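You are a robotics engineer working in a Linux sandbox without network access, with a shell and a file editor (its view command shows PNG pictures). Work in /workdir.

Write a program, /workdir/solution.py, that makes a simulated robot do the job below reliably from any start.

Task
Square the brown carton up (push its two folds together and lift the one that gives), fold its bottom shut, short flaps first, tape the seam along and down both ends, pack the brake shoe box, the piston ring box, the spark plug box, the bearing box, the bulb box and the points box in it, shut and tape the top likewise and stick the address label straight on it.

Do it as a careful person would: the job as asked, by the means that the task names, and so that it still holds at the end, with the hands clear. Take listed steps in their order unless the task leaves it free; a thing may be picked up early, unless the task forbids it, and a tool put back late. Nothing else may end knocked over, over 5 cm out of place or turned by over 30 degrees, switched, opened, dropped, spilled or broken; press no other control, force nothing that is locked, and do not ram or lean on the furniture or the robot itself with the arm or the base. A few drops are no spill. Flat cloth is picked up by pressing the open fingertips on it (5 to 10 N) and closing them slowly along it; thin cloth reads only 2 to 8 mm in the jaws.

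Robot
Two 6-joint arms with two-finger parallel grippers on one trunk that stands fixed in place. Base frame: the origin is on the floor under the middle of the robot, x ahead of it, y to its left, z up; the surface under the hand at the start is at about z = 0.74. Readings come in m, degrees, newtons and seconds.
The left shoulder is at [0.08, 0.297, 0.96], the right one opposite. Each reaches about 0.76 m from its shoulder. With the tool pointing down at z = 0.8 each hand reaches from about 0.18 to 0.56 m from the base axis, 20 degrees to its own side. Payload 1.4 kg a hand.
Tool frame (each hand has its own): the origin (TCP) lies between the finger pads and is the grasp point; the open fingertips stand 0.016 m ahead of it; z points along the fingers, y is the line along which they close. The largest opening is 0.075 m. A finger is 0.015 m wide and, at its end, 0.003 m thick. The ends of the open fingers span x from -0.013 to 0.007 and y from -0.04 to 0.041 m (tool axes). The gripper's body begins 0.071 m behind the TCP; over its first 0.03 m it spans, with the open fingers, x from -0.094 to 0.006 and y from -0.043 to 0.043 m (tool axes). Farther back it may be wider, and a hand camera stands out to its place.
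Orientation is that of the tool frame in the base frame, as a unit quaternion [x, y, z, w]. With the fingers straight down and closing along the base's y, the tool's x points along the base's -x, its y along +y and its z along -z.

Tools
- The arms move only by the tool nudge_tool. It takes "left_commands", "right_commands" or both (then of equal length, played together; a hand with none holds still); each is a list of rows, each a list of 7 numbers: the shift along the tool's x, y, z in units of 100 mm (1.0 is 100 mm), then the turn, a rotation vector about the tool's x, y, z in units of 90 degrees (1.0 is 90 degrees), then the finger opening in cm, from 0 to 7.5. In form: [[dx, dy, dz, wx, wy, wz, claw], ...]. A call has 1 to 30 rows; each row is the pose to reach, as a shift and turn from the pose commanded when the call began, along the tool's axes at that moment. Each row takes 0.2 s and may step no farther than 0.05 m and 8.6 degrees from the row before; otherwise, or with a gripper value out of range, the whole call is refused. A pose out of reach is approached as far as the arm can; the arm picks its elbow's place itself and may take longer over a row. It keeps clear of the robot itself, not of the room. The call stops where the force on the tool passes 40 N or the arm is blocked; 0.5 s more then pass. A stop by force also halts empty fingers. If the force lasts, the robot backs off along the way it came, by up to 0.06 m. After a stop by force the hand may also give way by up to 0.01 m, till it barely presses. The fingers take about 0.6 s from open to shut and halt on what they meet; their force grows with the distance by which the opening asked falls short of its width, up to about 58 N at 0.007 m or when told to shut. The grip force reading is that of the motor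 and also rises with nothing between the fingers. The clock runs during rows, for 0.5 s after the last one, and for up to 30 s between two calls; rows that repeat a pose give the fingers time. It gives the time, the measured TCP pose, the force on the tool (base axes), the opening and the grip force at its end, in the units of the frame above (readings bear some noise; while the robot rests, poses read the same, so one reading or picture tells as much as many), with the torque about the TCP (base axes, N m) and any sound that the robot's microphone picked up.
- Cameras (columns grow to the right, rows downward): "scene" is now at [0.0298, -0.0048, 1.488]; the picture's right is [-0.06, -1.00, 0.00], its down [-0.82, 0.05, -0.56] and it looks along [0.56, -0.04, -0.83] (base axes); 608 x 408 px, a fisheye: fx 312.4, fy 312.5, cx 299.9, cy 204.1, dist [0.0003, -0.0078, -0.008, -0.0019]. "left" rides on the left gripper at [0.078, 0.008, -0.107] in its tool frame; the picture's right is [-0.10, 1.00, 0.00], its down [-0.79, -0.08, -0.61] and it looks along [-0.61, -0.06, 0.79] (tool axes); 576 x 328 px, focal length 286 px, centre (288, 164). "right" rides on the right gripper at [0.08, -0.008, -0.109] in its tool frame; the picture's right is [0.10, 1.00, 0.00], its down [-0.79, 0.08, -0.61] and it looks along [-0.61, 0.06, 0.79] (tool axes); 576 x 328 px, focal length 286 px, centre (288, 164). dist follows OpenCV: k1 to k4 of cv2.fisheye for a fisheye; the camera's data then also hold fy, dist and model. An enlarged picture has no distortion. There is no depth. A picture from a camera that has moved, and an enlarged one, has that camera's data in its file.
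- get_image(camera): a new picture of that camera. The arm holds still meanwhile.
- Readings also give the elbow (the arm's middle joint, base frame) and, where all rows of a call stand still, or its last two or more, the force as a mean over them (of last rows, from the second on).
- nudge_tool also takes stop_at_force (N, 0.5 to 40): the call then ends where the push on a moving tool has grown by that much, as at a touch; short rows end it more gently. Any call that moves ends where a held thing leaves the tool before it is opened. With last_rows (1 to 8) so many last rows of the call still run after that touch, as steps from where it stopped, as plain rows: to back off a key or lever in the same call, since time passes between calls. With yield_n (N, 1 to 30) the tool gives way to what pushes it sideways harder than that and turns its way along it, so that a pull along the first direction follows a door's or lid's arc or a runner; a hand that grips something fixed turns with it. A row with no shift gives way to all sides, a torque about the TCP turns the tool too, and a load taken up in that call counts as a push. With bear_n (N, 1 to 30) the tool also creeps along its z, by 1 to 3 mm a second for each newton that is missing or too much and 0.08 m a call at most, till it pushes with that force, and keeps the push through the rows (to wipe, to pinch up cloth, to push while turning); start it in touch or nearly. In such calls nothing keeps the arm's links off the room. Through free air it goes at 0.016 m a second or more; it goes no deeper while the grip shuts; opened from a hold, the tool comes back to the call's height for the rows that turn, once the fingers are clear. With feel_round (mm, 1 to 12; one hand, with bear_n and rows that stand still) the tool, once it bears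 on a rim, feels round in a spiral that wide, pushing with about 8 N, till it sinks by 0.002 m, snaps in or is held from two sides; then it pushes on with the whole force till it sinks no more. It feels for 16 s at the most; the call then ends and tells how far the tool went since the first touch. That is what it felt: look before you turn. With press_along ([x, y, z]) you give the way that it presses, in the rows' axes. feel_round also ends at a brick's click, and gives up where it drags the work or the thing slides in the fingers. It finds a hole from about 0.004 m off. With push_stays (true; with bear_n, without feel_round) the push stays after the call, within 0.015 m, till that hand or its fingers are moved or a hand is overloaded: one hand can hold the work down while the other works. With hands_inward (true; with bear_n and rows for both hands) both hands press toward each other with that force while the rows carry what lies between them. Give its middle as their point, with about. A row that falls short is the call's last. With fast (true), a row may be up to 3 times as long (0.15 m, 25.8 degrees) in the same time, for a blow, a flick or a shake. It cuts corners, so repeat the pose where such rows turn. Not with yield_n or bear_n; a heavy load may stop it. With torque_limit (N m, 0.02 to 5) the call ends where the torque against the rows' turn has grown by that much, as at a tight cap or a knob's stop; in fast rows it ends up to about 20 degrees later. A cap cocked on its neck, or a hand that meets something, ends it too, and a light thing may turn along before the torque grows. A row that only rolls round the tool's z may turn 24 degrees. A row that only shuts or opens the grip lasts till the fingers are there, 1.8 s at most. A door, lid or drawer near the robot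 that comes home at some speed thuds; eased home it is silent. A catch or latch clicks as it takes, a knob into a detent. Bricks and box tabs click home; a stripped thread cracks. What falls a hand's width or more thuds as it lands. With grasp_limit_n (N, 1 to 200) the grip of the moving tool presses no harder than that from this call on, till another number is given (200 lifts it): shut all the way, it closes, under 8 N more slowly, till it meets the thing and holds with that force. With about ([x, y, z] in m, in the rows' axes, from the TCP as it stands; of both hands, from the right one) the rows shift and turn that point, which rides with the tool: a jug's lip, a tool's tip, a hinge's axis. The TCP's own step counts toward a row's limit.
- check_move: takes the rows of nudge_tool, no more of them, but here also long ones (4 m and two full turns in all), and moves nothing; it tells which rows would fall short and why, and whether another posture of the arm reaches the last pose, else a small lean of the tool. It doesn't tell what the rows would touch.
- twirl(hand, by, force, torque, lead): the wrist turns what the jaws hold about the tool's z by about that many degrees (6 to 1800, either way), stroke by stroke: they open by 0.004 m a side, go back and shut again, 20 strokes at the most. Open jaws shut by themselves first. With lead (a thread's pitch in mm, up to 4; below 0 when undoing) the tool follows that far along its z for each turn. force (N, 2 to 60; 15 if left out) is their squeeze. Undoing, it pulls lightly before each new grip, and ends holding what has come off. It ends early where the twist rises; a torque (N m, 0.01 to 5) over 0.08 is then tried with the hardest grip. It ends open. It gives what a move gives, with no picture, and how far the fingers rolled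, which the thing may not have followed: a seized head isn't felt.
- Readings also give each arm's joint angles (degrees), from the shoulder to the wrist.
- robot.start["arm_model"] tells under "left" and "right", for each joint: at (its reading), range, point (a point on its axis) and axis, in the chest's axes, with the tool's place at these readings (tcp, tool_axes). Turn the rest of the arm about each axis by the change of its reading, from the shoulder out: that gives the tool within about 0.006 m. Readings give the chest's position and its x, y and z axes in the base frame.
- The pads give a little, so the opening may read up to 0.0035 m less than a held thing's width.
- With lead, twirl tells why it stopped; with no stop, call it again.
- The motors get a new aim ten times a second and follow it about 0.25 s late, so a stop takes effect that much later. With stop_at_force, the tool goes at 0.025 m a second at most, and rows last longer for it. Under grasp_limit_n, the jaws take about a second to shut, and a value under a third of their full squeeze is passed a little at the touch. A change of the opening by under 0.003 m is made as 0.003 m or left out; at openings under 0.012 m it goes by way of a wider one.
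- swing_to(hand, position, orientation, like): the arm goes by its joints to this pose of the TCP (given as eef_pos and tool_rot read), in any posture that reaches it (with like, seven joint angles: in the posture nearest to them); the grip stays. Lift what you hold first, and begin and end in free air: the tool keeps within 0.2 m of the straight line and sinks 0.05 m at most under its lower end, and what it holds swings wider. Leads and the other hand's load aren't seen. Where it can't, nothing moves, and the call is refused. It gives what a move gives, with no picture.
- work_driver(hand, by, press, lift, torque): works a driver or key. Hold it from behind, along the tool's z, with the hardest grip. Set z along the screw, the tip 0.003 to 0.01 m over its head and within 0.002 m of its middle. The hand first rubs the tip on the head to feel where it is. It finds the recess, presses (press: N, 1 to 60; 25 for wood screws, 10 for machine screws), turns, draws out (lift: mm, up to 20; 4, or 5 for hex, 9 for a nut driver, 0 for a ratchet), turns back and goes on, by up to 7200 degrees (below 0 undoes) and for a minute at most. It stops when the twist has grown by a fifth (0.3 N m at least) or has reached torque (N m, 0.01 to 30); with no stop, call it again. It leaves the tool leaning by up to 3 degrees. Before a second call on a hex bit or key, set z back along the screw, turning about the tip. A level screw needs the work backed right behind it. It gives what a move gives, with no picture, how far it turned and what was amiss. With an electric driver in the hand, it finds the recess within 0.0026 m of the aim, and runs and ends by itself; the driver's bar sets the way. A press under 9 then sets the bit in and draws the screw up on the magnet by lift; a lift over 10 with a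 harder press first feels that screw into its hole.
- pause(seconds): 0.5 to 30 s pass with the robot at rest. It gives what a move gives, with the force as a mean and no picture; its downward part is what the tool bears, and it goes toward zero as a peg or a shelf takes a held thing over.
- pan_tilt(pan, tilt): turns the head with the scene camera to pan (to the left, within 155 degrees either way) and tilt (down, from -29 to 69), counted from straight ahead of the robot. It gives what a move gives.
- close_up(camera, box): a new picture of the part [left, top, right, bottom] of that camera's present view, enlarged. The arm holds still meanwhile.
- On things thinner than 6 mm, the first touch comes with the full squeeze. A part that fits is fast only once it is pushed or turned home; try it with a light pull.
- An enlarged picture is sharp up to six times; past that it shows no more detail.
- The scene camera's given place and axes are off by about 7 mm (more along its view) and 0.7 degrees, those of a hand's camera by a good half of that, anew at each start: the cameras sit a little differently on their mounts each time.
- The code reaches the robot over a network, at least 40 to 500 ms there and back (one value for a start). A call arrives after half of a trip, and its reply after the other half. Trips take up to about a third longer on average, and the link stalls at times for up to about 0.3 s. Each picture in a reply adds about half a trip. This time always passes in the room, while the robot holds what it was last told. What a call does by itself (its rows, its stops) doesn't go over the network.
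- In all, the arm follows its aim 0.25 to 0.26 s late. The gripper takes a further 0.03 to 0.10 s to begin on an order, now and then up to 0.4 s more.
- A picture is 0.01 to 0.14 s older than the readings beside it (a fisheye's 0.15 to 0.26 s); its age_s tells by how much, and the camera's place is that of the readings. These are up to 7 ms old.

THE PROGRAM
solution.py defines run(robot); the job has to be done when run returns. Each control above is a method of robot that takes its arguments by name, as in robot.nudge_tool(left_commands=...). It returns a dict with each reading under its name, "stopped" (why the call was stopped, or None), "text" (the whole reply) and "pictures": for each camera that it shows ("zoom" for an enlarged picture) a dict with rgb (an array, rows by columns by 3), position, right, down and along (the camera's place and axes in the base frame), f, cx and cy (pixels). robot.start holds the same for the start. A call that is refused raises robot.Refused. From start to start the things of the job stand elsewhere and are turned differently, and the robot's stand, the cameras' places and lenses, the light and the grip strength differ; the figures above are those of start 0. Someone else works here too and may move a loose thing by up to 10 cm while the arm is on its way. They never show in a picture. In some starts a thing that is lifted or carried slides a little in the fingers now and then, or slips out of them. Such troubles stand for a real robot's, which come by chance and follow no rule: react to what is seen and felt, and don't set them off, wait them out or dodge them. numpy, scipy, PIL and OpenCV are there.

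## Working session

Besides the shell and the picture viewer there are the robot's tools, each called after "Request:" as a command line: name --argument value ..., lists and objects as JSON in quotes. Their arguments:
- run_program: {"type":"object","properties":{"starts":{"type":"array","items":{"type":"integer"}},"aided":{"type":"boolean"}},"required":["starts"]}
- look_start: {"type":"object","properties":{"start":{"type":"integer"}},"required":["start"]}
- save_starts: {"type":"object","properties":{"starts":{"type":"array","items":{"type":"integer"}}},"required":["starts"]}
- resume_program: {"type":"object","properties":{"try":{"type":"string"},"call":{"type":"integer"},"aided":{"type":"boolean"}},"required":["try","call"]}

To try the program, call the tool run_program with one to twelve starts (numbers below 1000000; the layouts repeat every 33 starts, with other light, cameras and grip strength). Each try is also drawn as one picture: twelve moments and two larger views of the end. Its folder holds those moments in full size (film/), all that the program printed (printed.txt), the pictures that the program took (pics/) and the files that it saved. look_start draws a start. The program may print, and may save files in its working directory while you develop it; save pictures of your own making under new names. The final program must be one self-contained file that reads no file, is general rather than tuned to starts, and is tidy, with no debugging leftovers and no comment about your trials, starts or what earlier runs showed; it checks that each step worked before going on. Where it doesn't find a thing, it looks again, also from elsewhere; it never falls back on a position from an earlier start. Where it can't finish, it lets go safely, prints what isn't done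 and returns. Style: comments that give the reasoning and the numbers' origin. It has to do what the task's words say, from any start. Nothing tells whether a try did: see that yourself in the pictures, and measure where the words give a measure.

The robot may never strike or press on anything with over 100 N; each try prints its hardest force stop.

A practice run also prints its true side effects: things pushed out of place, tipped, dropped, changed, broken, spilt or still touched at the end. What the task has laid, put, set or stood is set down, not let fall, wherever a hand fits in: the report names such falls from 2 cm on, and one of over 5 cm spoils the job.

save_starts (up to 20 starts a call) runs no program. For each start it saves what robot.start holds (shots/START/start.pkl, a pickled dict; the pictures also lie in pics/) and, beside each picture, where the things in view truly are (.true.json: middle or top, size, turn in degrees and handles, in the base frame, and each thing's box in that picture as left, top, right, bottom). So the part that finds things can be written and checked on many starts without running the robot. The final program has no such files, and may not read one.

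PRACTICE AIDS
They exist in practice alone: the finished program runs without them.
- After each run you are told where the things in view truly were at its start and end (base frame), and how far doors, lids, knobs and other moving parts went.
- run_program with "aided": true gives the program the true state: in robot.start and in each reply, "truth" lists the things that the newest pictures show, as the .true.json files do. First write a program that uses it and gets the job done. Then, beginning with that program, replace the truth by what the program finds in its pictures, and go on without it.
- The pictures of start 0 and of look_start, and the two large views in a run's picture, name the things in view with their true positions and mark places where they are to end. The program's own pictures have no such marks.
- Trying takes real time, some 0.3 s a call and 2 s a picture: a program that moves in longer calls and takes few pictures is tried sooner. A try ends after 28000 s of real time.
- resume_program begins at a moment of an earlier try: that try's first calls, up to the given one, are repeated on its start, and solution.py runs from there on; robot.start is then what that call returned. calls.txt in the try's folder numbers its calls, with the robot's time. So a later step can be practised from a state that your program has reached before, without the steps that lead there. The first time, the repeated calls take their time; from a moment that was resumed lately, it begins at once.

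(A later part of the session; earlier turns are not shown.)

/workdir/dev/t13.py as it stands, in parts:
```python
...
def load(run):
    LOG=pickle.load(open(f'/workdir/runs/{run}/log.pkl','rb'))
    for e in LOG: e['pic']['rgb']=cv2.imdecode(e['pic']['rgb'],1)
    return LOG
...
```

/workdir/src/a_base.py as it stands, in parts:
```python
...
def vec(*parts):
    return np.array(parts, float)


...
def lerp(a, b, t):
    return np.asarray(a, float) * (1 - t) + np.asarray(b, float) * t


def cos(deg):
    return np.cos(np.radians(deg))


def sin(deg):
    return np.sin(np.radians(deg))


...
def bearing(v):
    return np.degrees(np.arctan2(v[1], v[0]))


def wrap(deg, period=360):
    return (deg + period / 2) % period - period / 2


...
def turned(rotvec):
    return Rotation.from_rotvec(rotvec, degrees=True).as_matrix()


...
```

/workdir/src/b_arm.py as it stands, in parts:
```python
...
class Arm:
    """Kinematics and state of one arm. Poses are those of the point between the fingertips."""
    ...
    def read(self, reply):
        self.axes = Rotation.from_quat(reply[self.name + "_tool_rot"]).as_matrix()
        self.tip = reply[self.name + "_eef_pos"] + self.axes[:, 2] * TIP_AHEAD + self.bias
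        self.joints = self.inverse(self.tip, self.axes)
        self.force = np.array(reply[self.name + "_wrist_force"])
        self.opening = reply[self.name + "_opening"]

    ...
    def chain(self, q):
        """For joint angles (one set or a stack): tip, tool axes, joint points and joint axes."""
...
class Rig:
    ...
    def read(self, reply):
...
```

Request:
run_program --starts '[0,4,20]' --aided true

```text
start 0: the program ran to its end; ended at 324 s after 185 calls; force stops 0; side effects: none; picture: runs/048_start0/film.png
truly, at the start (base frame, m): brown carton middle [0.344, 0.078, 0.742], turned -83.0 degrees; brake shoe box middle [0.569, 0.407, 0.758], turned 79.0 degrees; brown carton inside top [0.299, 0.073, 0.818], turned -83.0 degrees; piston ring box middle [0.601, 0.225, 0.749], turned -52.0 degrees; spark plug box middle [0.479, 0.257, 0.753], turned 71.0 degrees; bearing box middle [0.683, 0.36, 0.751], turned 177.0 degrees; bulb box middle [0.35, 0.361, 0.759], turned -169.0 degrees; points box middle [0.346, 0.254, 0.752], turned 110.0 degrees; address label middle [0.535, -0.438, 0.815], turned -96.0 degrees; brown carton back bottom flap middle [0.273, -0.081, 0.751], turned to 0.0 degrees (shut 90.0, open 0.0); brown carton back wall middle [0.361, -0.071, 0.751], turned to 178.0 degrees (shut 90.0, open 0.0); brown carton front bottom flap middle [0.255, 0.068, 0.742], turned to 0.0 degrees (shut 90.0, open 0.0); brown carton left bottom flap middle [0.255, 0.103, 0.748], turned to 0.0 degrees (shut 90.0, open 0.0); brown carton left wall middle [0.339, 0.113, 0.748], turned to 2.0 degrees (shut 90.0, open 0.0); brown carton back top flap middle [0.449, -0.06, 0.751], turned to 0.0 degrees (shut 90.0, open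 0.0); brown carton left top flap middle [0.424, 0.123, 0.748], turned to 0.0 degrees (shut 90.0, open 0.0)
truly, at the end (base frame, m): brown carton middle [0.348, 0.078, 0.742], turned -87.0 degrees; brake shoe box middle [0.569, 0.407, 0.758], turned 79.0 degrees; brown carton inside top [0.303, 0.075, 0.818], turned -87.0 degrees; piston ring box middle [0.601, 0.225, 0.749], turned -52.0 degrees; spark plug box middle [0.479, 0.257, 0.753], turned 71.0 degrees; bearing box middle [0.683, 0.36, 0.751], turned 177.0 degrees; bulb box middle [0.356, -0.029, 0.772], turned 174.0 degrees; points box middle [0.346, 0.254, 0.752], turned 110.0 degrees; address label middle [0.535, -0.438, 0.815], turned -96.0 degrees; red tape gun middle [0.428, -0.282, 0.769], turned 6.0 degrees; steel plate middle [0.393, 0.64, 0.753], turned -80.0 degrees; brown carton back bottom flap middle [0.268, -0.077, 0.751], turned to 0.4 degrees (shut 90.0, open 0.0); brown carton back wall middle [0.357, -0.072, 0.751], turned to 178.0 degrees (shut 90.0, open 0.0); brown carton right top flap middle [0.444, -0.102, 0.744], turned to 0.0 degrees (shut 90.0, open 0.0); plate rest middle [0.468, 0.64, 0.746], turned -90.0 degrees; clutch hub middle [0.398, 0.785, 0.754], turned -78.0 degrees
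truly, parts that move: brown carton back bottom flap turns from 90 (shut) to 0 (open) degrees: 0 at the start, 0 to 0.4 on the way, 0.4 at the end; brown carton back wall turns from 90 (shut) to 0 (open) degrees: 178 at the start, 178 to 178 on the way, 178 at the end; brown carton front bottom flap turns from 90 (shut) to 0 (open) degrees: 0 at the start, 0 to 0 on the way, 0 at the end; brown carton left bottom flap turns from 90 (shut) to 0 (open) degrees: 0 at the start, 0 to 0 on the way, 0 at the end; brown carton left wall turns from 90 (shut) to 0 (open) degrees: 2 at the start, 2 to 2 on the way, 2 at the end; brown carton back top flap turns from 90 (shut) to 0 (open) degrees: 0 at the start, 0 to 0 on the way, 0 at the end; brown carton left top flap turns from 90 (shut) to 0 (open) degrees: 0 at the start, 0 to 0.4 on the way, 0.4 at the end; brown carton front top flap turns from 90 (shut) to 0 (open) degrees: 0 at the start, 0 to 0 on the way, 0 at the end
left [0.3    0.1036 0.78  ] [24.6 18.6 12.3 10.   9.9  9.7]
left [0.42   0.1036 0.78  ] [25.9 18.3 12.3  6.6  6.2  5.9]
left [0.55   0.1036 0.78  ] [25.7 17.6 11.6  4.6 -2.2 -9. ]
right [ 0.3    -0.0964  0.78  ] [24.6 17.7 12.6 11.2 10.9 10.6]
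right [ 0.42   -0.0964  0.78  ] [25.4 18.3 13.6 13.1 12.8 12. ]
right [ 0.55   -0.0964  0.78  ] [23.2 16.  10.1  7.7  7.2  6.8]

start 4: the program crashed; ended at 8 s after 4 calls; force stops 0; side effects: none; picture: runs/048_start4/film.png
truly, at the start (base frame, m): brake shoe box middle [0.725, 0.493, 0.758], turned 98.0 degrees; brown carton inside top [0.483, 0.155, 0.818], turned -90.0 degrees; piston ring box middle [0.717, 0.002, 0.749], turned 22.0 degrees; spark plug box middle [0.578, 0.334, 0.753], turned 83.0 degrees; bearing box middle [0.688, 0.346, 0.751], turned -96.0 degrees; bulb box middle [0.42, 0.503, 0.759], turned -20.0 degrees; points box middle [0.414, 0.425, 0.752], turned 125.0 degrees; address label middle [0.643, -0.325, 0.815], turned -90.0 degrees; brown carton back bottom flap middle [0.439, 0.005, 0.751], turned to 0.0 degrees (shut 90.0, open 0.0); brown carton right bottom flap middle [0.443, -0.03, 0.744], turned to -0.0 degrees (shut 90.0, open 0.0); brown carton left bottom flap middle [0.443, 0.19, 0.748], turned to 0.0 degrees (shut 90.0, open 0.0); brown carton front bottom flap middle [0.439, 0.155, 0.742], turned to 0.0 degrees (shut 90.0, open 0.0); brown carton back wall middle [0.528, 0.005, 0.751], turned to 178.0 degrees (shut 90.0, open 0.0); brown carton left wall middle [0.528, 0.19, 0.748], turned to 2.0 degrees (shut 90.0, open 0.0); red tape gun middle [0.562, -0.198, 0.769], turned 5.0 degrees; brown carton back top flap middle [0.617, 0.005, 0.751], turned to 0.0 degrees (shut 90.0, open 0.0)
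truly, at the end (base frame, m): brake shoe box middle [0.725, 0.493, 0.758], turned 98.0 degrees; brown carton inside top [0.483, 0.155, 0.818], turned -90.0 degrees; piston ring box middle [0.717, 0.002, 0.749], turned 22.0 degrees; spark plug box middle [0.578, 0.334, 0.753], turned 83.0 degrees; bearing box middle [0.688, 0.346, 0.751], turned -96.0 degrees; bulb box middle [0.42, 0.503, 0.759], turned -20.0 degrees; points box middle [0.414, 0.425, 0.752], turned 125.0 degrees; address label middle [0.643, -0.325, 0.815], turned -90.0 degrees; red tape gun middle [0.562, -0.198, 0.769], turned 5.0 degrees; brown carton right bottom flap middle [0.443, -0.03, 0.744], turned to -0.0 degrees (shut 90.0, open 0.0); steel plate middle [0.493, 0.74, 0.753], turned -80.0 degrees; brown carton back bottom flap middle [0.439, 0.005, 0.751], turned to 0.0 degrees (shut 90.0, open 0.0)
truly, parts that move: brown carton back bottom flap turns from 90 (shut) to 0 (open) degrees: 0 at the start, 0 to 0 on the way, 0 at the end; brown carton right bottom flap turns from 90 (shut) to 0 (open) degrees: -0 at the start, -0 to -0 on the way, -0 at the end; brown carton left bottom flap turns from 90 (shut) to 0 (open) degrees: 0 at the start, 0 to 0 on the way, 0 at the end; brown carton front bottom flap turns from 90 (shut) to 0 (open) degrees: 0 at the start, 0 to 0 on the way, 0 at the end; brown carton back wall turns from 90 (shut) to 0 (open) degrees: 178 at the start, 178 to 178 on the way, 178 at the end; brown carton left wall turns from 90 (shut) to 0 (open) degrees: 2 at the start, 2 to 2 on the way, 2 at the end; brown carton back top flap turns from 90 (shut) to 0 (open) degrees: 0 at the start, 0 to 0 on the way, 0 at the end
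Traceback (most recent call last):
  File "solution.py", line 457, in run
    look(0); N='bulb box'; t=truth['brown carton']; c=vec(*t['centre'])-rot(Z,t['yaw']+90)[:,1]*.075
                             ~~~~~^^^^^^^^^^^^^^^^
KeyError: 'brown carton'

start 20: the program ran to its end; ended at 376 s after 186 calls; force stops 0; side effects: none; picture: runs/048_start20/film.png
truly, at the start (base frame, m): brown carton middle [0.332, -0.004, 0.742], turned -88.0 degrees; brake shoe box middle [0.543, 0.345, 0.758], turned -36.0 degrees; brown carton inside top [0.288, -0.005, 0.818], turned -88.0 degrees; piston ring box middle [0.503, 0.223, 0.749], turned -134.0 degrees; spark plug box middle [0.398, 0.263, 0.753], turned -32.0 degrees; bearing box middle [0.554, 0.105, 0.751], turned 5.0 degrees; bulb box middle [0.371, 0.378, 0.759], turned 149.0 degrees; points box middle [0.252, 0.191, 0.752], turned 12.0 degrees; address label middle [0.625, -0.453, 0.815], turned -52.0 degrees; brown carton back wall middle [0.337, -0.154, 0.751], turned to 178.0 degrees (shut 90.0, open 0.0); brown carton back bottom flap middle [0.248, -0.157, 0.751], turned to 0.0 degrees (shut 90.0, open 0.0); brown carton back top flap middle [0.426, -0.151, 0.751], turned to 0.0 degrees (shut 90.0, open 0.0); brown carton front bottom flap middle [0.243, -0.007, 0.742], turned to 0.0 degrees (shut 90.0, open 0.0); brown carton left wall middle [0.331, 0.031, 0.748], turned to 2.0 degrees (shut 90.0, open 0.0); brown carton left bottom flap middle [0.246, 0.028, 0.748], turned to 0.0 degrees (shut 90.0, open 0.0); brown carton front top flap middle [0.421, -0.001, 0.742], turned to 0.0 degrees (shut 90.0, open 0.0)
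truly, at the end (base frame, m): brown carton middle [0.333, -0.004, 0.742], turned -89.0 degrees; brake shoe box middle [0.543, 0.345, 0.758], turned -36.0 degrees; brown carton inside top [0.288, -0.005, 0.818], turned -89.0 degrees; piston ring box middle [0.503, 0.223, 0.749], turned -134.0 degrees; spark plug box middle [0.398, 0.263, 0.753], turned -32.0 degrees; bearing box middle [0.554, 0.105, 0.751], turned 5.0 degrees; bulb box middle [0.333, -0.102, 0.772], turned 179.0 degrees; points box middle [0.252, 0.191, 0.752], turned 12.0 degrees; address label middle [0.625, -0.453, 0.815], turned -52.0 degrees; steel plate middle [0.343, 0.59, 0.753], turned -80.0 degrees; red tape gun middle [0.39, -0.39, 0.769], turned -3.0 degrees; brown carton back bottom flap middle [0.247, -0.156, 0.751], turned to 0.0 degrees (shut 90.0, open 0.0); brown carton back wall middle [0.336, -0.154, 0.751], turned to 178.0 degrees (shut 90.0, open 0.0); plate rest middle [0.418, 0.59, 0.746], turned -90.0 degrees; clutch hub middle [0.348, 0.735, 0.754], turned -78.0 degrees; brown carton back top flap middle [0.425, -0.152, 0.751], turned to 0.4 degrees (shut 90.0, open 0.0)
truly, parts that move: brown carton back wall turns from 90 (shut) to 0 (open) degrees: 178 at the start, 178 to 178 on the way, 178 at the end; brown carton back bottom flap turns from 90 (shut) to 0 (open) degrees: 0 at the start, 0 to 0 on the way, 0 at the end; brown carton back top flap turns from 90 (shut) to 0 (open) degrees: 0 at the start, 0 to 0.4 on the way, 0.4 at the end; brown carton front bottom flap turns from 90 (shut) to 0 (open) degrees: 0 at the start, 0 to 0 on the way, 0 at the end; brown carton left wall turns from 90 (shut) to 0 (open) degrees: 2 at the start, 2 to 2 on the way, 2 at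 the end; brown carton left bottom flap turns from 90 (shut) to 0 (open) degrees: 0 at the start, 0 to 0 on the way, 0 at the end; brown carton front top flap turns from 90 (shut) to 0 (open) degrees: 0 at the start, 0 to 0 on the way, -0 at the end; brown carton left top flap turns from 90 (shut) to 0 (open) degrees: 0 at the start, 0 to 0.4 on the way, 0.4 at the end
left [0.3   0.021 0.78 ] [26.2 18.9 12.3 11.9 11.8 11.4]
left [0.42  0.021 0.78 ] [25.2 18.1 14.9 14.4 13.6 13.1]
left [0.55  0.021 0.78 ] [26.1 17.  11.8  8.8  8.6  8.2]
right [ 0.3   -0.179  0.78 ] [24.4 17.6 11.9 10.1 10.   9.9]
right [ 0.42  -0.179  0.78 ] [25.1 18.  11.9  7.3  6.9  6.6]
right [ 0.55  -0.179  0.78 ] [26.2 19.1 12.5  6.3 -0.7 -4.1]
```

```bash
cd /workdir/dev; cat > t14.py <<'E'
exec(''.join(open('/workdir/src/'+f).read() for f in ('a_base.py','b_arm.py')))
import pickle,sys
np.set_printoptions(precision=1,suppress=True,linewidth=200)
for run in sys.argv[1:]:
  LOG=pickle.load(open(f'/workdir/runs/{run}/log.pkl','rb'))
  for h in ('left','right'):
    a=Arm(h); E=[e for e in LOG if e['arm']==h and e['truth']]
    print(run,h,[(e['tag'],((vec(*e['truth'][0]['centre'])-e['pose'][0])@e['pose'][1]*1e3).round(1).tolist()) for e in E[:3]])
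    E=[e for e in E if e['tag'] in('pose','lift','grip')]
    Q=np.array([e['pose'][2] for e in E]); C=np.array([e['truth'][0]['centre'] for e in E]); tl=np.array([e['truth'][0]['tilt'] for e in E])
    tip,ax,P,H=a.chain(Q); d=np.einsum('ni,nij->nj',C-tip,ax); off=np.median(d,0); r=C-tip-ax@off
    print(' n',len(E),'off',off*1e3,'rms',r.std(0)*1e3,'max',abs(r).max(0)*1e3,'tilt err',(tl-np.degrees(np.arccos(-ax[:,2,2]))).std().round(1))
    def grav(m):
        at=[lerp(P[:,1],P[:,2],.5),lerp(P[:,2],P[:,3],.5),P[:,4],lerp(P[:,4],tip,.5)]; first=[2,3,5,6]; T=np.zeros((len(Q),6))
        for p,k,w in zip(at,first,m): T[:,:k]+=(H[:,:k]*np.cross(p[:,None]-P[:,:k],-Z*w)).sum(-1)
        return T
    T=grav([15,12,7,8])
    for name,use in (('shift',0),('offsets',1),('offs+flex',2),('offs+flex+play',3)):
        def f(x):
            q=Q+(use>0)*x[6:12]+(use>1)*x[12:18]*T/np.maximum(abs(T).max(0),1e-6)+(use>2)*x[18:24]*np.tanh(T/.05)
            t,R,_,_=a.chain(q); return np.r_[((t+R@x[:3]+x[3:6]*(use==0)-C)*1e3).ravel(),x[6:]/2*.5,x[3:6]*20]
        s=least_squares(f,np.r_[off,np.zeros(21)],x_scale=[.01]*6+[1]*18); res=s.fun[:3*len(Q)].reshape(-1,3); print('  ',name,'rms',res.std(0),s.x[:3]*1e3,s.x[3:6]*1e3 if use==0 else s.x[6:6+6*use])
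E
python3 t14.py 048_start0 048_start20
```

```text
048_start0 left [('open', [0.6, 0.1, 2.9]), ('grip', [-1.0, 5.1, 0.9]), ('lift', [-0.1, 4.7, 1.1])]
 n 24 off [ 0.  -3.1 -5.4] rms [2.6 6.1 5.1] max [ 7.2 11.5 12.5] tilt err 2.1
   shift rms [3.5 5.4 4.7] [-2.4 -2.5 -1.4] [-4.8 -2.4  4. ]
   offsets rms [2.2 5.2 3.1] [ 1.3 -1.3 -7.5] [ 0.9 -1.1  2.1 -3.5  0.8  0. ]
   offs+flex rms [1.9 5.2 2.4] [ 1.9 -0.5 -1.8] [ 0.7 -4.   3.3 -3.5 -0.2 -0.  -0.   2.1 -0.5 -0.2  2.4  1.4]
   offs+flex+play rms [2.  5.2 2.2] [ 2.  -0.5 -2.1] [ 0.7 -1.9  1.8 -3.6 -0.2  0.  -0.   2.1 -0.9 -0.5  2.1 -0.1 -0.  -1.9  1.8  0.3  0.1  0.8]
048_start0 right [('open', [0.7, -1.3, 1.7]), ('grip', [-2.8, -4.4, -1.0]), ('lift', [-1.9, -3.0, -0.2])]
 n 24 off [ 1.5 -0.6 -0.5] rms [2.  2.5 1.7] max [4.5 8.1 4.1] tilt err 1.2
   shift rms [1.9 2.  1.5] [ 2.4  1.1 -3. ] [ 2.  -3.1 -3.1]
   offsets rms [1.2 2.  1.1] [ 1.5  2.3 -1.3] [-0.4  0.6 -0.7  1.2  0.5 -0. ]
   offs+flex rms [0.8 1.9 1. ] [1.6 2.4 0. ] [-0.3  0.2 -0.6  0.9  0.7 -0.   0.   0.1  0.1  1.  -0.3 -0.4]
   offs+flex+play rms [0.6 1.9 1. ] [1.6 2.2 0.1] [-0.3  0.  -0.2  0.8  0.7  0.   0.   0.2  0.1  1.  -1.1  0.6  0.   0.  -0.2  0.1  0.5 -0.9]
048_start20 left [('open', [0.5, -0.4, 2.2]), ('grip', [-1.2, -1.0, 1.8]), ('lift', [-1.4, -1.4, 1.8])]
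 n 24 off [0.6 0.3 9.5] rms [1.9 3.5 4.6] max [4.4 9.3 9.6] tilt err 1.3
   shift rms [2.  3.2 4.5] [ 0.4 -1.   5.8] [ 1.3  2.1 -3.5]
   offsets rms [1.3 2.9 3.5] [-1.3 -1.9  6.5] [ 0.   1.3 -1.5  2.   0.9 -0. ]
   offs+flex rms [1.2 2.5 3.5] [-0.9 -2.1 10.1] [-0.  -1.  -0.6  1.1  0.9 -0.  -0.   1.5  0.1  1.4  0.3 -1.2]
   offs+flex+play rms [1.1 2.4 3.5] [-0.9 -1.9  9.9] [ 0.  -0.5 -0.2  0.9  1.1 -0.  -0.   1.6  0.   1.3 -0.9 -0.1  0.  -0.5 -0.2  0.1  0.6 -0.9]
048_start20 right [('open', [1.2, -1.4, 2.1]), ('grip', [1.0, 5.9, 2.0]), ('lift', [1.9, 5.8, 3.6])]
 n 24 off [1.9 4.  3.2] rms [2.6 3.3 2.8] max [7.1 8.8 7.3] tilt err 1.7
   shift rms [2.3 2.3 3. ] [0.2 1.2 3.2] [-3.2  4.6  1.2]
   offsets rms [1.5 2.6 2.1] [ 2.  -0.   0.9] [ 0.7 -0.5  1.2 -2.1 -0.1  0. ]
   offs+flex rms [1.3 2.5 1.5] [ 2.5 -0.3  3.9] [ 0.6 -2.3  1.5 -2.4 -0.6  0.   0.   1.3  0.4 -0.5  1.1  2.4]
   offs+flex+play rms [1.2 2.6 1.4] [ 2.5 -0.5  3.3] [ 0.6 -1.   0.9 -2.5 -0.6 -0.   0.   1.2  0.1 -0.8  1.  -0.   0.  -1.   0.9  0.3  0.   1.3]
```

```bash
cd /workdir/dev; cat > t15.py <<'E'
exec(''.join(open('/workdir/src/'+f).read() for f in ('a_base.py','b_arm.py')))
import pickle,sys
np.set_printoptions(precision=1,suppress=True,linewidth=200)
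for run,h in (('048_start0','left'),('048_start20','left')):
    LOG=pickle.load(open(f'/workdir/runs/{run}/log.pkl','rb')); a=Arm(h); E=[e for e in LOG if e['arm']==h and e['truth']][1:]
    for e in E:
        t=e['truth'][0]; tip,ax,q,o=e['pose']; r=vec(*t['centre'])-tip
        print(q.round().astype(int),'tool',(r@ax*1e3).round().astype(int),'base',(r*1e3).round().astype(int),'g',(-ax[2]*10).round().astype(int),'dtilt %.0f'%(t['tilt']-np.degrees(np.arccos(-ax[2,2]))),'dyaw %.0f'%wrap(t['yaw']-bearing(ax[:,0]),180))
E
python3 t15.py
```

```text
[-12  30 116  33  90  -1] tool [-1  5  1] base [ 0  5 -1] g [ 0  0 10] dtilt -0 dyaw 2
[-12  22 111  49  90  -1] tool [0 5 1] base [-1  5 -1] g [ 0  0 10] dtilt -0 dyaw 2
[ -6  14 118  31  98  94] tool [-3 -5 -7] base [2 2 9] g [ 1  3 10] dtilt 2 dyaw -0
[  4  18 106  49  85  31] tool [ 0 -1 -2] base [0 0 2] g [ 0  1 10] dtilt 2 dyaw 1
[ 51  20  95  40  79 -57] tool [-12  -1  -5] base [-6 -8  9] g [ 4 -3  9] dtilt 1 dyaw 2
[ 28   5 121  48  53 -92] tool [-7  2  0] base [-1 -5  4] g [ 6 -1  8] dtilt -4 dyaw 0
[40 42 58 50 91  8] tool [ -2 -11  -7] base [-7 -8  7] g [5 1 9] dtilt -1 dyaw 2
[ 11   0 115  53  93  13] tool [ 1 -4 -3] base [-2 -4  3] g [ 2  0 10] dtilt -1 dyaw 2
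[ 34 -22 153  14 108  92] tool [  6  -9 -14] base [-5 -9 14] g [2 6 8] dtilt 1 dyaw -1
[ 4 47 56 60 62 56] tool [ 2 -3 -5] base [ 0 -1  6] g [-2  5  8] dtilt 4 dyaw -2
[38 51 59 30 80 52] tool [  5 -12  -9] base [-8 -7 12] g [3 6 8] dtilt 2 dyaw -1
[-7 30 82 58 66 14] tool [ 2  1 -4] base [-3  2  3] g [1 4 9] dtilt 1 dyaw -1
[52 36 80 47 84 24] tool [  1 -15  -2] base [ -9 -12   5] g [2 2 9] dtilt -0 dyaw 1
[ 12  36  74  38  97 -13] tool [ -1  -3 -10] base [-5 -3  8] g [ 5 -2  8] dtilt -0 dyaw 3
[ 20  39  82  46  86 103] tool [ 6 -3 -8] base [ 1 -5  9] g [-1  2 10] dtilt 6 dyaw -0
[ 52  31  91  48 111  30] tool [  2 -14  -6] base [ -8 -13   2] g [ 3 -2  9] dtilt -2 dyaw 4
[ 13  26  90  51  71 -83] tool [-3  1 -6] base [0 0 6] g [ 3 -2  9] dtilt -1 dyaw 2
[-30  13 108  60  52 -16] tool [ 2  8 -6] base [-5  9 -1] g [1 6 8] dtilt -2 dyaw -2
[ 19  22 151 -49  71  83] tool [  8 -12 -13] base [-8 -2 18] g [-1  8  5] dtilt 4 dyaw -3
[33 51 52 30 97 37] tool [ -5  -8 -10] base [-3 -3 13] g [6 4 7] dtilt -0 dyaw 2
[  4  18 118  28  75  17] tool [ 0 -3 -4] base [-1 -2  5] g [2 3 9] dtilt 0 dyaw 0
[ 50  13 120   1  84  30] tool [ -2 -17  -7] base [-10  -9  13] g [6 4 7] dtilt 0 dyaw -0
[-6 54 54 60 45 28] tool [ 1  1 -4] base [-2  3  3] g [-1  7  7] dtilt 1 dyaw -3
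[61 48 49 75 95  2] tool [ -5 -15  -1] base [-11 -12   1] g [ 1 -1 10] dtilt -1 dyaw 3
[ -9  32 112  35  90 -40] tool [-1 -1  2] base [ 1 -1 -2] g [ 0  0 10] dtilt -0 dyaw 2
[ -9  24 107  50  90 -40] tool [-1 -1  2] base [ 0 -2 -2] g [ 0  0 10] dtilt 1 dyaw 2
[ -6  15 118  32  98  94] tool [-2  1  3] base [ 0  3 -3] g [ 1  3 10] dtilt -1 dyaw 2
[  4  18 106  50  85  32] tool [-2  1  2] base [ 1  2 -2] g [ 0  1 10] dtilt -1 dyaw 3
[ 51  20  95  39  79 -57] tool [ 7 -3  4] base [ 0  5 -7] g [ 4 -3  9] dtilt -1 dyaw 3
[ 28   6 121  47  53 -91] tool [ 3 -4  2] base [-2  3 -4] g [ 6 -1  8] dtilt -1 dyaw 4
[41 42 58 49 91  9] tool [4 4 5] base [ 1  3 -6] g [5 1 9] dtilt -1 dyaw 2
[ 11   0 115  53  93  13] tool [1 0 6] base [ 0  0 -6] g [ 2  0 10] dtilt -0 dyaw 2
[ 34 -22 153  15 108  92] tool [-4  2  8] base [ 5  4 -7] g [2 6 8] dtilt -1 dyaw 2
[ 4 47 56 60 62 56] tool [-1  1 10] base [ 3 -4 -9] g [-2  5  8] dtilt -2 dyaw 4
[38 52 59 30 81 53] tool [-1  8 12] base [  5   0 -14] g [3 6 8] dtilt -0 dyaw 3
[-7 30 82 57 66 15] tool [ 1 -1  9] base [ 2 -4 -8] g [1 4 9] dtilt -0 dyaw 3
[52 36 81 46 84 23] tool [ 2  7 11] base [  3   3 -13] g [2 2 9] dtilt 0 dyaw 2
[ 12  36  73  37  97 -13] tool [ 2 -3 10] base [  3  -2 -10] g [ 5 -2  8] dtilt 1 dyaw 1
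[ 20  39  81  46  86 104] tool [-6 -1 11] base [  4   5 -11] g [-1  2 10] dtilt -2 dyaw 3
[ 52  31  91  49 111  30] tool [ 0  4 12] base [  5   5 -11] g [ 3 -2  9] dtilt 2 dyaw 1
[ 13  26  91  51  71 -84] tool [ 1 -4  9] base [ -3  -2 -10] g [ 3 -2  9] dtilt 1 dyaw 2
[-30  13 108  60  52 -16] tool [-1 -2 10] base [ 4 -7 -6] g [1 6 8] dtilt 0 dyaw 3
[ 19  23 151 -50  71  83] tool [-6  3 11] base [10 -1 -8] g [-1  8  5] dtilt -1 dyaw 4
[33 51 51 30 97 38] tool [ 4  5 12] base [  6   0 -12] g [6 4 7] dtilt 1 dyaw 3
[  4  17 118  29  75  17] tool [1 0 9] base [ 2 -3 -9] g [2 3 9] dtilt 0 dyaw 2
[ 50  13 120   1  84  30] tool [ 3  8 12] base [  6  -1 -13] g [6 4 7] dtilt 1 dyaw 3
[-5 54 55 60 45 28] tool [-1  0 16] base [  4 -11 -11] g [-1  7  7] dtilt -1 dyaw 4
[62 50 47 76 95  2] tool [ 4  3 19] base [  3   4 -19] g [ 1 -1 10] dtilt 3 dyaw 1
```

```bash
cd /workdir/dev; cat > t16.py <<'E'
exec(''.join(open('/workdir/src/'+f).read() for f in ('a_base.py','b_arm.py')))
import pickle,sys
np.set_printoptions(precision=1,suppress=True,linewidth=200)
for run,h in (('048_start0','left'),('048_start0','right'),('048_start20','right'),('048_start20','left')):
    LOG=pickle.load(open(f'/workdir/runs/{run}/log.pkl','rb')); a=Arm(h); E=[e for e in LOG if e['arm']==h and e['truth']][1:]
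    Q=np.array([e['pose'][2] for e in E]); C=np.array([e['truth'][0]['centre'] for e in E]); tl=np.array([e['truth'][0]['tilt'] for e in E]); tip,ax,P,H=a.chain(Q); Qm=Q-Q.mean(0); n=len(Q); tt=np.linspace(0,1,n)[:,None]
    at=[lerp(P[:,1],P[:,2],.5),lerp(P[:,2],P[:,3],.5),P[:,4],lerp(P[:,4],tip,.5)]; T=np.zeros((n,6))
    for p,k,w in zip(at,[2,3,5,6],[15,12,7,8]): T[:,:k]+=(H[:,:k]*np.cross(p[:,None]-P[:,:k],-Z*w)).sum(-1)
    T/=np.maximum(abs(T).max(0),1e-6); S=np.radians(Qm)
    print(run,h)
    for name,B in (('off+gain',[1+0*Q,S]),('off+gain+flex',[1+0*Q,S,T]),('off+sin',[1+0*Q,np.sin(S),np.cos(S)-1]),('off+sin2',[1+0*Q,np.sin(2*S),np.cos(2*S)-1]),('affine',None)):
        k=len(B)*6 if B else 12
        def f(x):
            off=x[:3]+x[3]*tt*Z*(h=='left' and run.endswith('20'))
            if B: t,R,_,_=a.chain(Q+sum(b*x[4+6*i:10+6*i] for i,b in enumerate(B)))
            else: t,R=tip+(np.c_[tip-tip.mean(0),np.ones(n)*.2]@x[4:].reshape(4,3))*.01,ax
            return np.r_[((t+np.einsum('nij,nj->ni',R,off)-C)*1e3).ravel(),x[4:]*.2]
        s=least_squares(f,np.zeros(4+k),x_scale=[.01]*4+[1]*k); print('  ',name,'rms',s.fun[:3*n].reshape(-1,3).std(0),s.x[:4]*1e3,*s.x[4:].reshape(-1,6 if B else 3))
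E
python3 t16.py
```

```text
048_start0 left
   off+gain rms [2.  2.4 1.7] [  1.4  -0.    1.9 238.8] [ 0.1 -3.6  4.  -4.1 -0.6 -0. ] [ 2.   1.4 -0.6 -0.3 -0.9  0.4]
   off+gain+flex rms [1.9 2.2 1.2] [   1.    -1.3   -2.3 -445.6] [ 0.2  0.7  3.6 -4.3 -0.4  0. ] [ 1.9  3.9 -0.4  1.3 -0.1  2.1] [-0.  -4.7 -0.2  0.3 -1.4  6.5]
   off+sin rms [1.8 2.4 1.1] [   1.3   -0.2    5.6 1147.1] [ 0.2 -4.   3.9 -3.6 -0.4  0. ] [ 2.1  1.8 -0.7 -0.8 -2.3  0.3] [ 1.   7.9 -2.7  1.8  2.   0. ]
   off+sin2 rms [1.8 2.8 1.4] [  1.4   0.    2.7 400.5] [ 0.3 -3.3  3.5 -3.7 -0.3 -0. ] [ 1.2  0.9 -0.3 -0.  -0.9  0.1] [ 0.2  2.2 -0.7  0.8  0.2 -0. ]
   affine rms [1.7 2.4 4.2] [  0.6  -1.8  -4.3 100.5] [1.2 1.7 1.7] [ 1.2  3.3 -1.9] [-0.7 -0.9 -1.7] [-1.1 -1.6  1.1]
048_start0 right
   off+gain rms [0.9 0.9 1. ] [ 0.8  2.9 -3.9 48.5] [-0.3  1.1 -1.   1.3  0.6  0. ] [-0.8 -0.5 -0.1 -0.2  0.1  0.5]
   off+gain+flex rms [0.8 0.8 0.9] [  2.6   2.4  -3.6 -90.1] [-0.3  2.  -2.   1.   0.1 -0. ] [-0.8  0.6  0.2 -0.2  2.4 -0.9] [ 0.  -1.4  1.2  0.2  2.5 -2.2]
   off+sin rms [1.  0.9 0.9] [   1.     2.9   -4.8 -118. ] [-0.2  1.2 -1.   1.3  0.7 -0. ] [-0.8 -0.5  0.  -0.3  0.5  0.2] [ 0.1 -2.1  0.7 -0.3  0.6 -0. ]
   off+sin2 rms [0.9 0.7 0.9] [   1.5    3.1   -3.7 -279.9] [-0.2  1.  -1.   1.2  0.8  0. ] [-0.4 -0.2  0.  -0.3  0.3 -1.5] [ 0.2 -0.5  0.2 -0.2  0.4 -0.4]
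   affine rms [0.8 0.9 1.1] [ 1.3  1.6 -2.7 37.7] [-0.3  0.7 -0.4] [ 1.  -1.3 -1. ] [-1.8  0.6 -0.3] [ 0.7 -1.7 -1.6]
048_start20 right
   off+gain rms [1.6 1.6 1.4] [   2.2   -0.9    3.2 -276. ] [ 0.6 -1.4  2.2 -2.9 -0.3 -0. ] [ 0.8  0.4 -0.4  0.3  0.1 -0.4]
   off+gain+flex rms [1.5 1.6 1.3] [ 3.3 -0.3  0.3 85.5] [ 0.6  1.7  1.1 -3.1 -0.4  0. ] [ 0.8  2.2 -0.3  0.6  2.4 -0.3] [-0.  -3.5  1.1 -0.7  0.6  3.9]
   off+sin rms [1.5 1.5 1.3] [   2.1   -1.5    5.4 -401.1] [ 0.5 -1.6  2.1 -2.5 -0.5  0. ] [ 0.8  0.4 -0.5  0.1 -0.9 -0. ] [-0.8  4.7 -1.7  1.4  0.3 -1.3]
   off+sin2 rms [1.5 1.6 1.4] [   2.    -1.6    3.9 -523. ] [ 0.5 -1.2  1.8 -2.5 -0.5  0. ] [ 0.4  0.1 -0.2  0.3 -0.3  0.2] [-0.3  1.2 -0.4  0.8  0.  -0.7]
   affine rms [1.5 1.1 2.9] [ 1.5  0.5  3.5 44.8] [ 0.  -0.8  1.2] [-1.1  1.5  0.7] [-0.9 -0.2 -1.4] [-1.3  2.5  0.9]
048_start20 left
   off+gain rms [1.2 1.2 1.8] [-2.  -2.4 -1.9 11.5] [ 0.   1.1 -0.5  0.9  0.7  0. ] [-0.8 -0.3 -0.2 -0.1  0.4  1.4]
   off+gain+flex rms [1.  1.2 1.6] [-2.3 -2.4 -1.1 11.3] [-0.   2.6 -1.9  0.7  0.7 -0. ] [-0.7  1.6  0.2  0.1 -0.4  1.5] [ 0.  -2.5  2.   0.3 -0.5 -1.6]
   off+sin rms [1.2 1.1 1.5] [-2.2 -2.4 -2.8 11.3] [ 0.1  1.1 -0.3  0.7  0.8  0. ] [-0.8 -0.4 -0.3 -0.1  0.6  2.6] [ 0.2 -4.4  1.1 -1.1  3.2 -0.5]
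   off+sin2 rms [1.3 1.1 1.4] [-1.5 -2.4 -0.6 11. ] [-0.   0.6 -0.1  0.5  0.8 -0. ] [-0.4 -0.1 -0.3 -0.4  0.1  0.9] [ 0.1 -1.2  0.4 -0.9  1.  -0.2]
   affine rms [1.  1.  1.4] [-1.2 -1.5  1.7 11.4] [-0.6 -1.1 -0.8] [-0.6 -1.7  1.4] [-1.1 -1.   0.1] [-0.2  1.6 -1.4]
```

```bash
cd /workdir/dev; cat > t17.py <<'E'
exec(''.join(open('/workdir/src/'+f).read() for f in ('a_base.py','b_arm.py')))
import pickle,sys
np.set_printoptions(precision=1,suppress=True,linewidth=200)
for run,h in (('048_start0','left'),('048_start0','right'),('048_start20','right'),('048_start20','left')):
    LOG=pickle.load(open(f'/workdir/runs/{run}/log.pkl','rb')); a=Arm(h); E=[e for e in LOG if e['arm']==h and e['truth']][1:]
    Q=np.array([e['pose'][2] for e in E]); C=np.array([e['truth'][0]['centre'] for e in E]); tl=np.array([e['truth'][0]['tilt'] for e in E]); tip,ax,P,H=a.chain(Q); Qm=Q-Q.mean(0); n=len(Q); tt=np.linspace(0,1,n)[:,None]
    at=[lerp(P[:,1],P[:,2],.5),lerp(P[:,2],P[:,3],.5),P[:,4],lerp(P[:,4],tip,.5)]; T=np.zeros((n,6))
    for p,k,w in zip(at,[2,3,5,6],[15,12,7,8]): T[:,:k]+=(H[:,:k]*np.cross(p[:,None]-P[:,:k],-Z*w)).sum(-1)
    T/=np.maximum(abs(T).max(0),1e-6); S=np.radians(Qm)
    print(run,h)
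    for name,tilt,B in (('off+shift',0,[1+0*Q]),('off+shift+tilt',1,[1+0*Q]),('off+shift+flex',0,[1+0*Q,T]),('off+shift+gain',0,[1+0*Q,S]),('off+shift+play',0,[1+0*Q,np.tanh(T*30)])):
        k=len(B)*6
        def f(x):
            off=x[:3]+x[3]*tt*Z*(h=='left' and run.endswith('20'))
            t,R,_,_=a.chain(Q+sum(b*x[10+6*i:16+6*i] for i,b in enumerate(B))); M=turned(x[7:10]*tilt)
            return np.r_[(((t+np.einsum('nij,nj->ni',R,off)-a.base)@M.T+a.base+x[4:7]-C)*1e3).ravel(),x[7:]*.2]
        s=least_squares(f,np.zeros(10+k),x_scale=[.01]*7+[1]*(k+3)); print('  ',name,'rms',s.fun[:3*n].reshape(-1,3).std(0),s.x[:3]*1e3,s.x[4:7]*1e3,s.x[7:10] if tilt else '',*s.x[10:].reshape(-1,6))
E
python3 t17.py
```

```text
048_start0 left
   off+shift rms [1.2 1.  0.7] [ 1.9 -1.6 -0.4] [-17.1   1.9   1.5]  [-0.2  0.1 -0.3 -3.8 -0.3 -0. ]
   off+shift+tilt rms [1.2 1.  0.6] [ 1.9 -1.6 -0.3] [-17.    2.    1.7] [-0.1  0.1  0.1] [-0.1  0.1 -0.3 -3.8 -0.3 -0. ]
   off+shift+flex rms [1.1 1.  0.4] [ 2.8 -1.4  4.8] [-17.1   2.    2.9]  [-0.4 -1.6  0.6 -4.2 -0.7  0. ] [ 0.   1.1 -0.2  1.1  1.5 -0.1]
   off+shift+gain rms [1.2 1.  0.3] [ 1.2 -1.5  0.6] [-16.4   1.8  -0.6]  [-0.3 -0.6  0.2 -3.7 -0.5 -0. ] [ 0.   0.4 -0.1 -0.1 -0.6  1. ]
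   off+shift+play rms [1.2 1.  0.6] [ 2.  -1.5  0.1] [-17.1   1.8   2.3]  [-0.2  0.1 -0.1 -3.9 -0.3 -0. ] [-0.   0.1 -0.1  0.1  0.1  0. ]
048_start0 right
   off+shift rms [0.8 0.8 1.1] [ 1.   2.3 -4. ] [ 6.   0.6 -2.3]  [-0.   0.1  0.   1.5  0.4  0. ]
   off+shift+tilt rms [0.6 0.7 0.5] [ 0.7  2.3 -4.6] [ 4.3  0.6 -4. ] [ 0.6 -1.7  0. ] [ 0.   1.8 -0.2  1.5  0.8  0. ]
   off+shift+flex rms [0.7 0.8 1.1] [ 0.9  2.2 -3.5] [ 6.3  0.6 -5.8]  [-0.  -1.5  0.5  1.4  0.4  0. ] [-0.   1.  -0.2  0.3 -0.1  0.2]
   off+shift+gain rms [0.6 0.8 0.9] [ 0.7  2.5 -5.3] [ 4.2 -0.6 -5.4]  [-0.   0.1 -0.4  1.5  0.3  0. ] [-0.4  0.3  0.1  0.2  0.5  0.3]
   off+shift+play rms [0.7 0.8 1.1] [ 1.2  2.  -2.9] [ 6.   0.3 -0.5]  [-0.   0.1  0.   1.2  0.3 -0. ] [ 0.   0.1  0.   0.3  0.2 -0.1]
048_start20 right
   off+shift rms [0.9 0.9 1.2] [2.7 0.1 4.4] [-9.7  0.6  2.4]  [ 0.1  0.2  0.1 -2.5  0.2 -0. ]
   off+shift+tilt rms [0.8 0.9 1. ] [2.5 0.1 4. ] [-11.1   0.2   1. ] [ 0.7 -1.3  0.1] [ 0.1  1.7 -0.1 -2.5  0.4 -0. ]
   off+shift+flex rms [0.8 0.8 1.2] [ 2.6 -0.   4.3] [-9.7  0.6  0.6]  [ 0.1 -0.5 -0.3 -2.7  0.2 -0. ] [-0.   0.4  0.9 -0.1 -0.2  0.7]
   off+shift+gain rms [0.8 0.8 1.1] [2.2 0.1 2.7] [-9.8  0.9  1.6]  [ 0.1  0.2  0.4 -2.8  0.3  0. ] [-0.1 -0.4 -0.3  0.1  0.5  0.2]
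   off+shift+play rms [0.7 0.9 1.2] [ 3.  -0.1  5.6] [-9.7  0.4  4.4]  [ 0.1  0.1  0.1 -2.8  0.1 -0. ] [-0.   0.1  0.1  0.3  0.1  0.2]
048_start20 left
   off+shift rms [1.1 1.2 1.8] [-1.2 -1.8 -0.3] [5.9 1.6 1. ]  [ 0.3  0.5  0.1  1.2  0.4 -0. ]
   off+shift+tilt rms [0.9 1.3 1.3] [-1.3 -1.8 -0.1] [ 3.9  1.6 -0.1] [-0.3 -1.6 -0.2] [ 0.2  2.1 -0.1  1.   0.8  0. ]
   off+shift+flex rms [0.9 1.1 1.6] [-1.7 -1.8 -1.6] [ 6.1  0.8 -6.5]  [ 0.2 -1.9  0.6  1.1  0.5 -0. ] [-0.   1.6  0.   0.  -0.5 -0.4]
   off+shift+gain rms [0.8 0.9 1.6] [-2.  -2.2 -1.4] [ 3.9  2.3 -3. ]  [0.3 0.2 0.  1.1 0.3 0. ] [-0.5  0.5  0.   0.1  0.2  1.4]
   off+shift+play rms [1.  1.1 1.8] [-0.9 -1.9  0.6] [5.7 1.  2.9]  [ 0.2  0.3  0.1  0.8  0.5 -0. ] [ 0.   0.3  0.1  0.3  0.2 -0.2]
```

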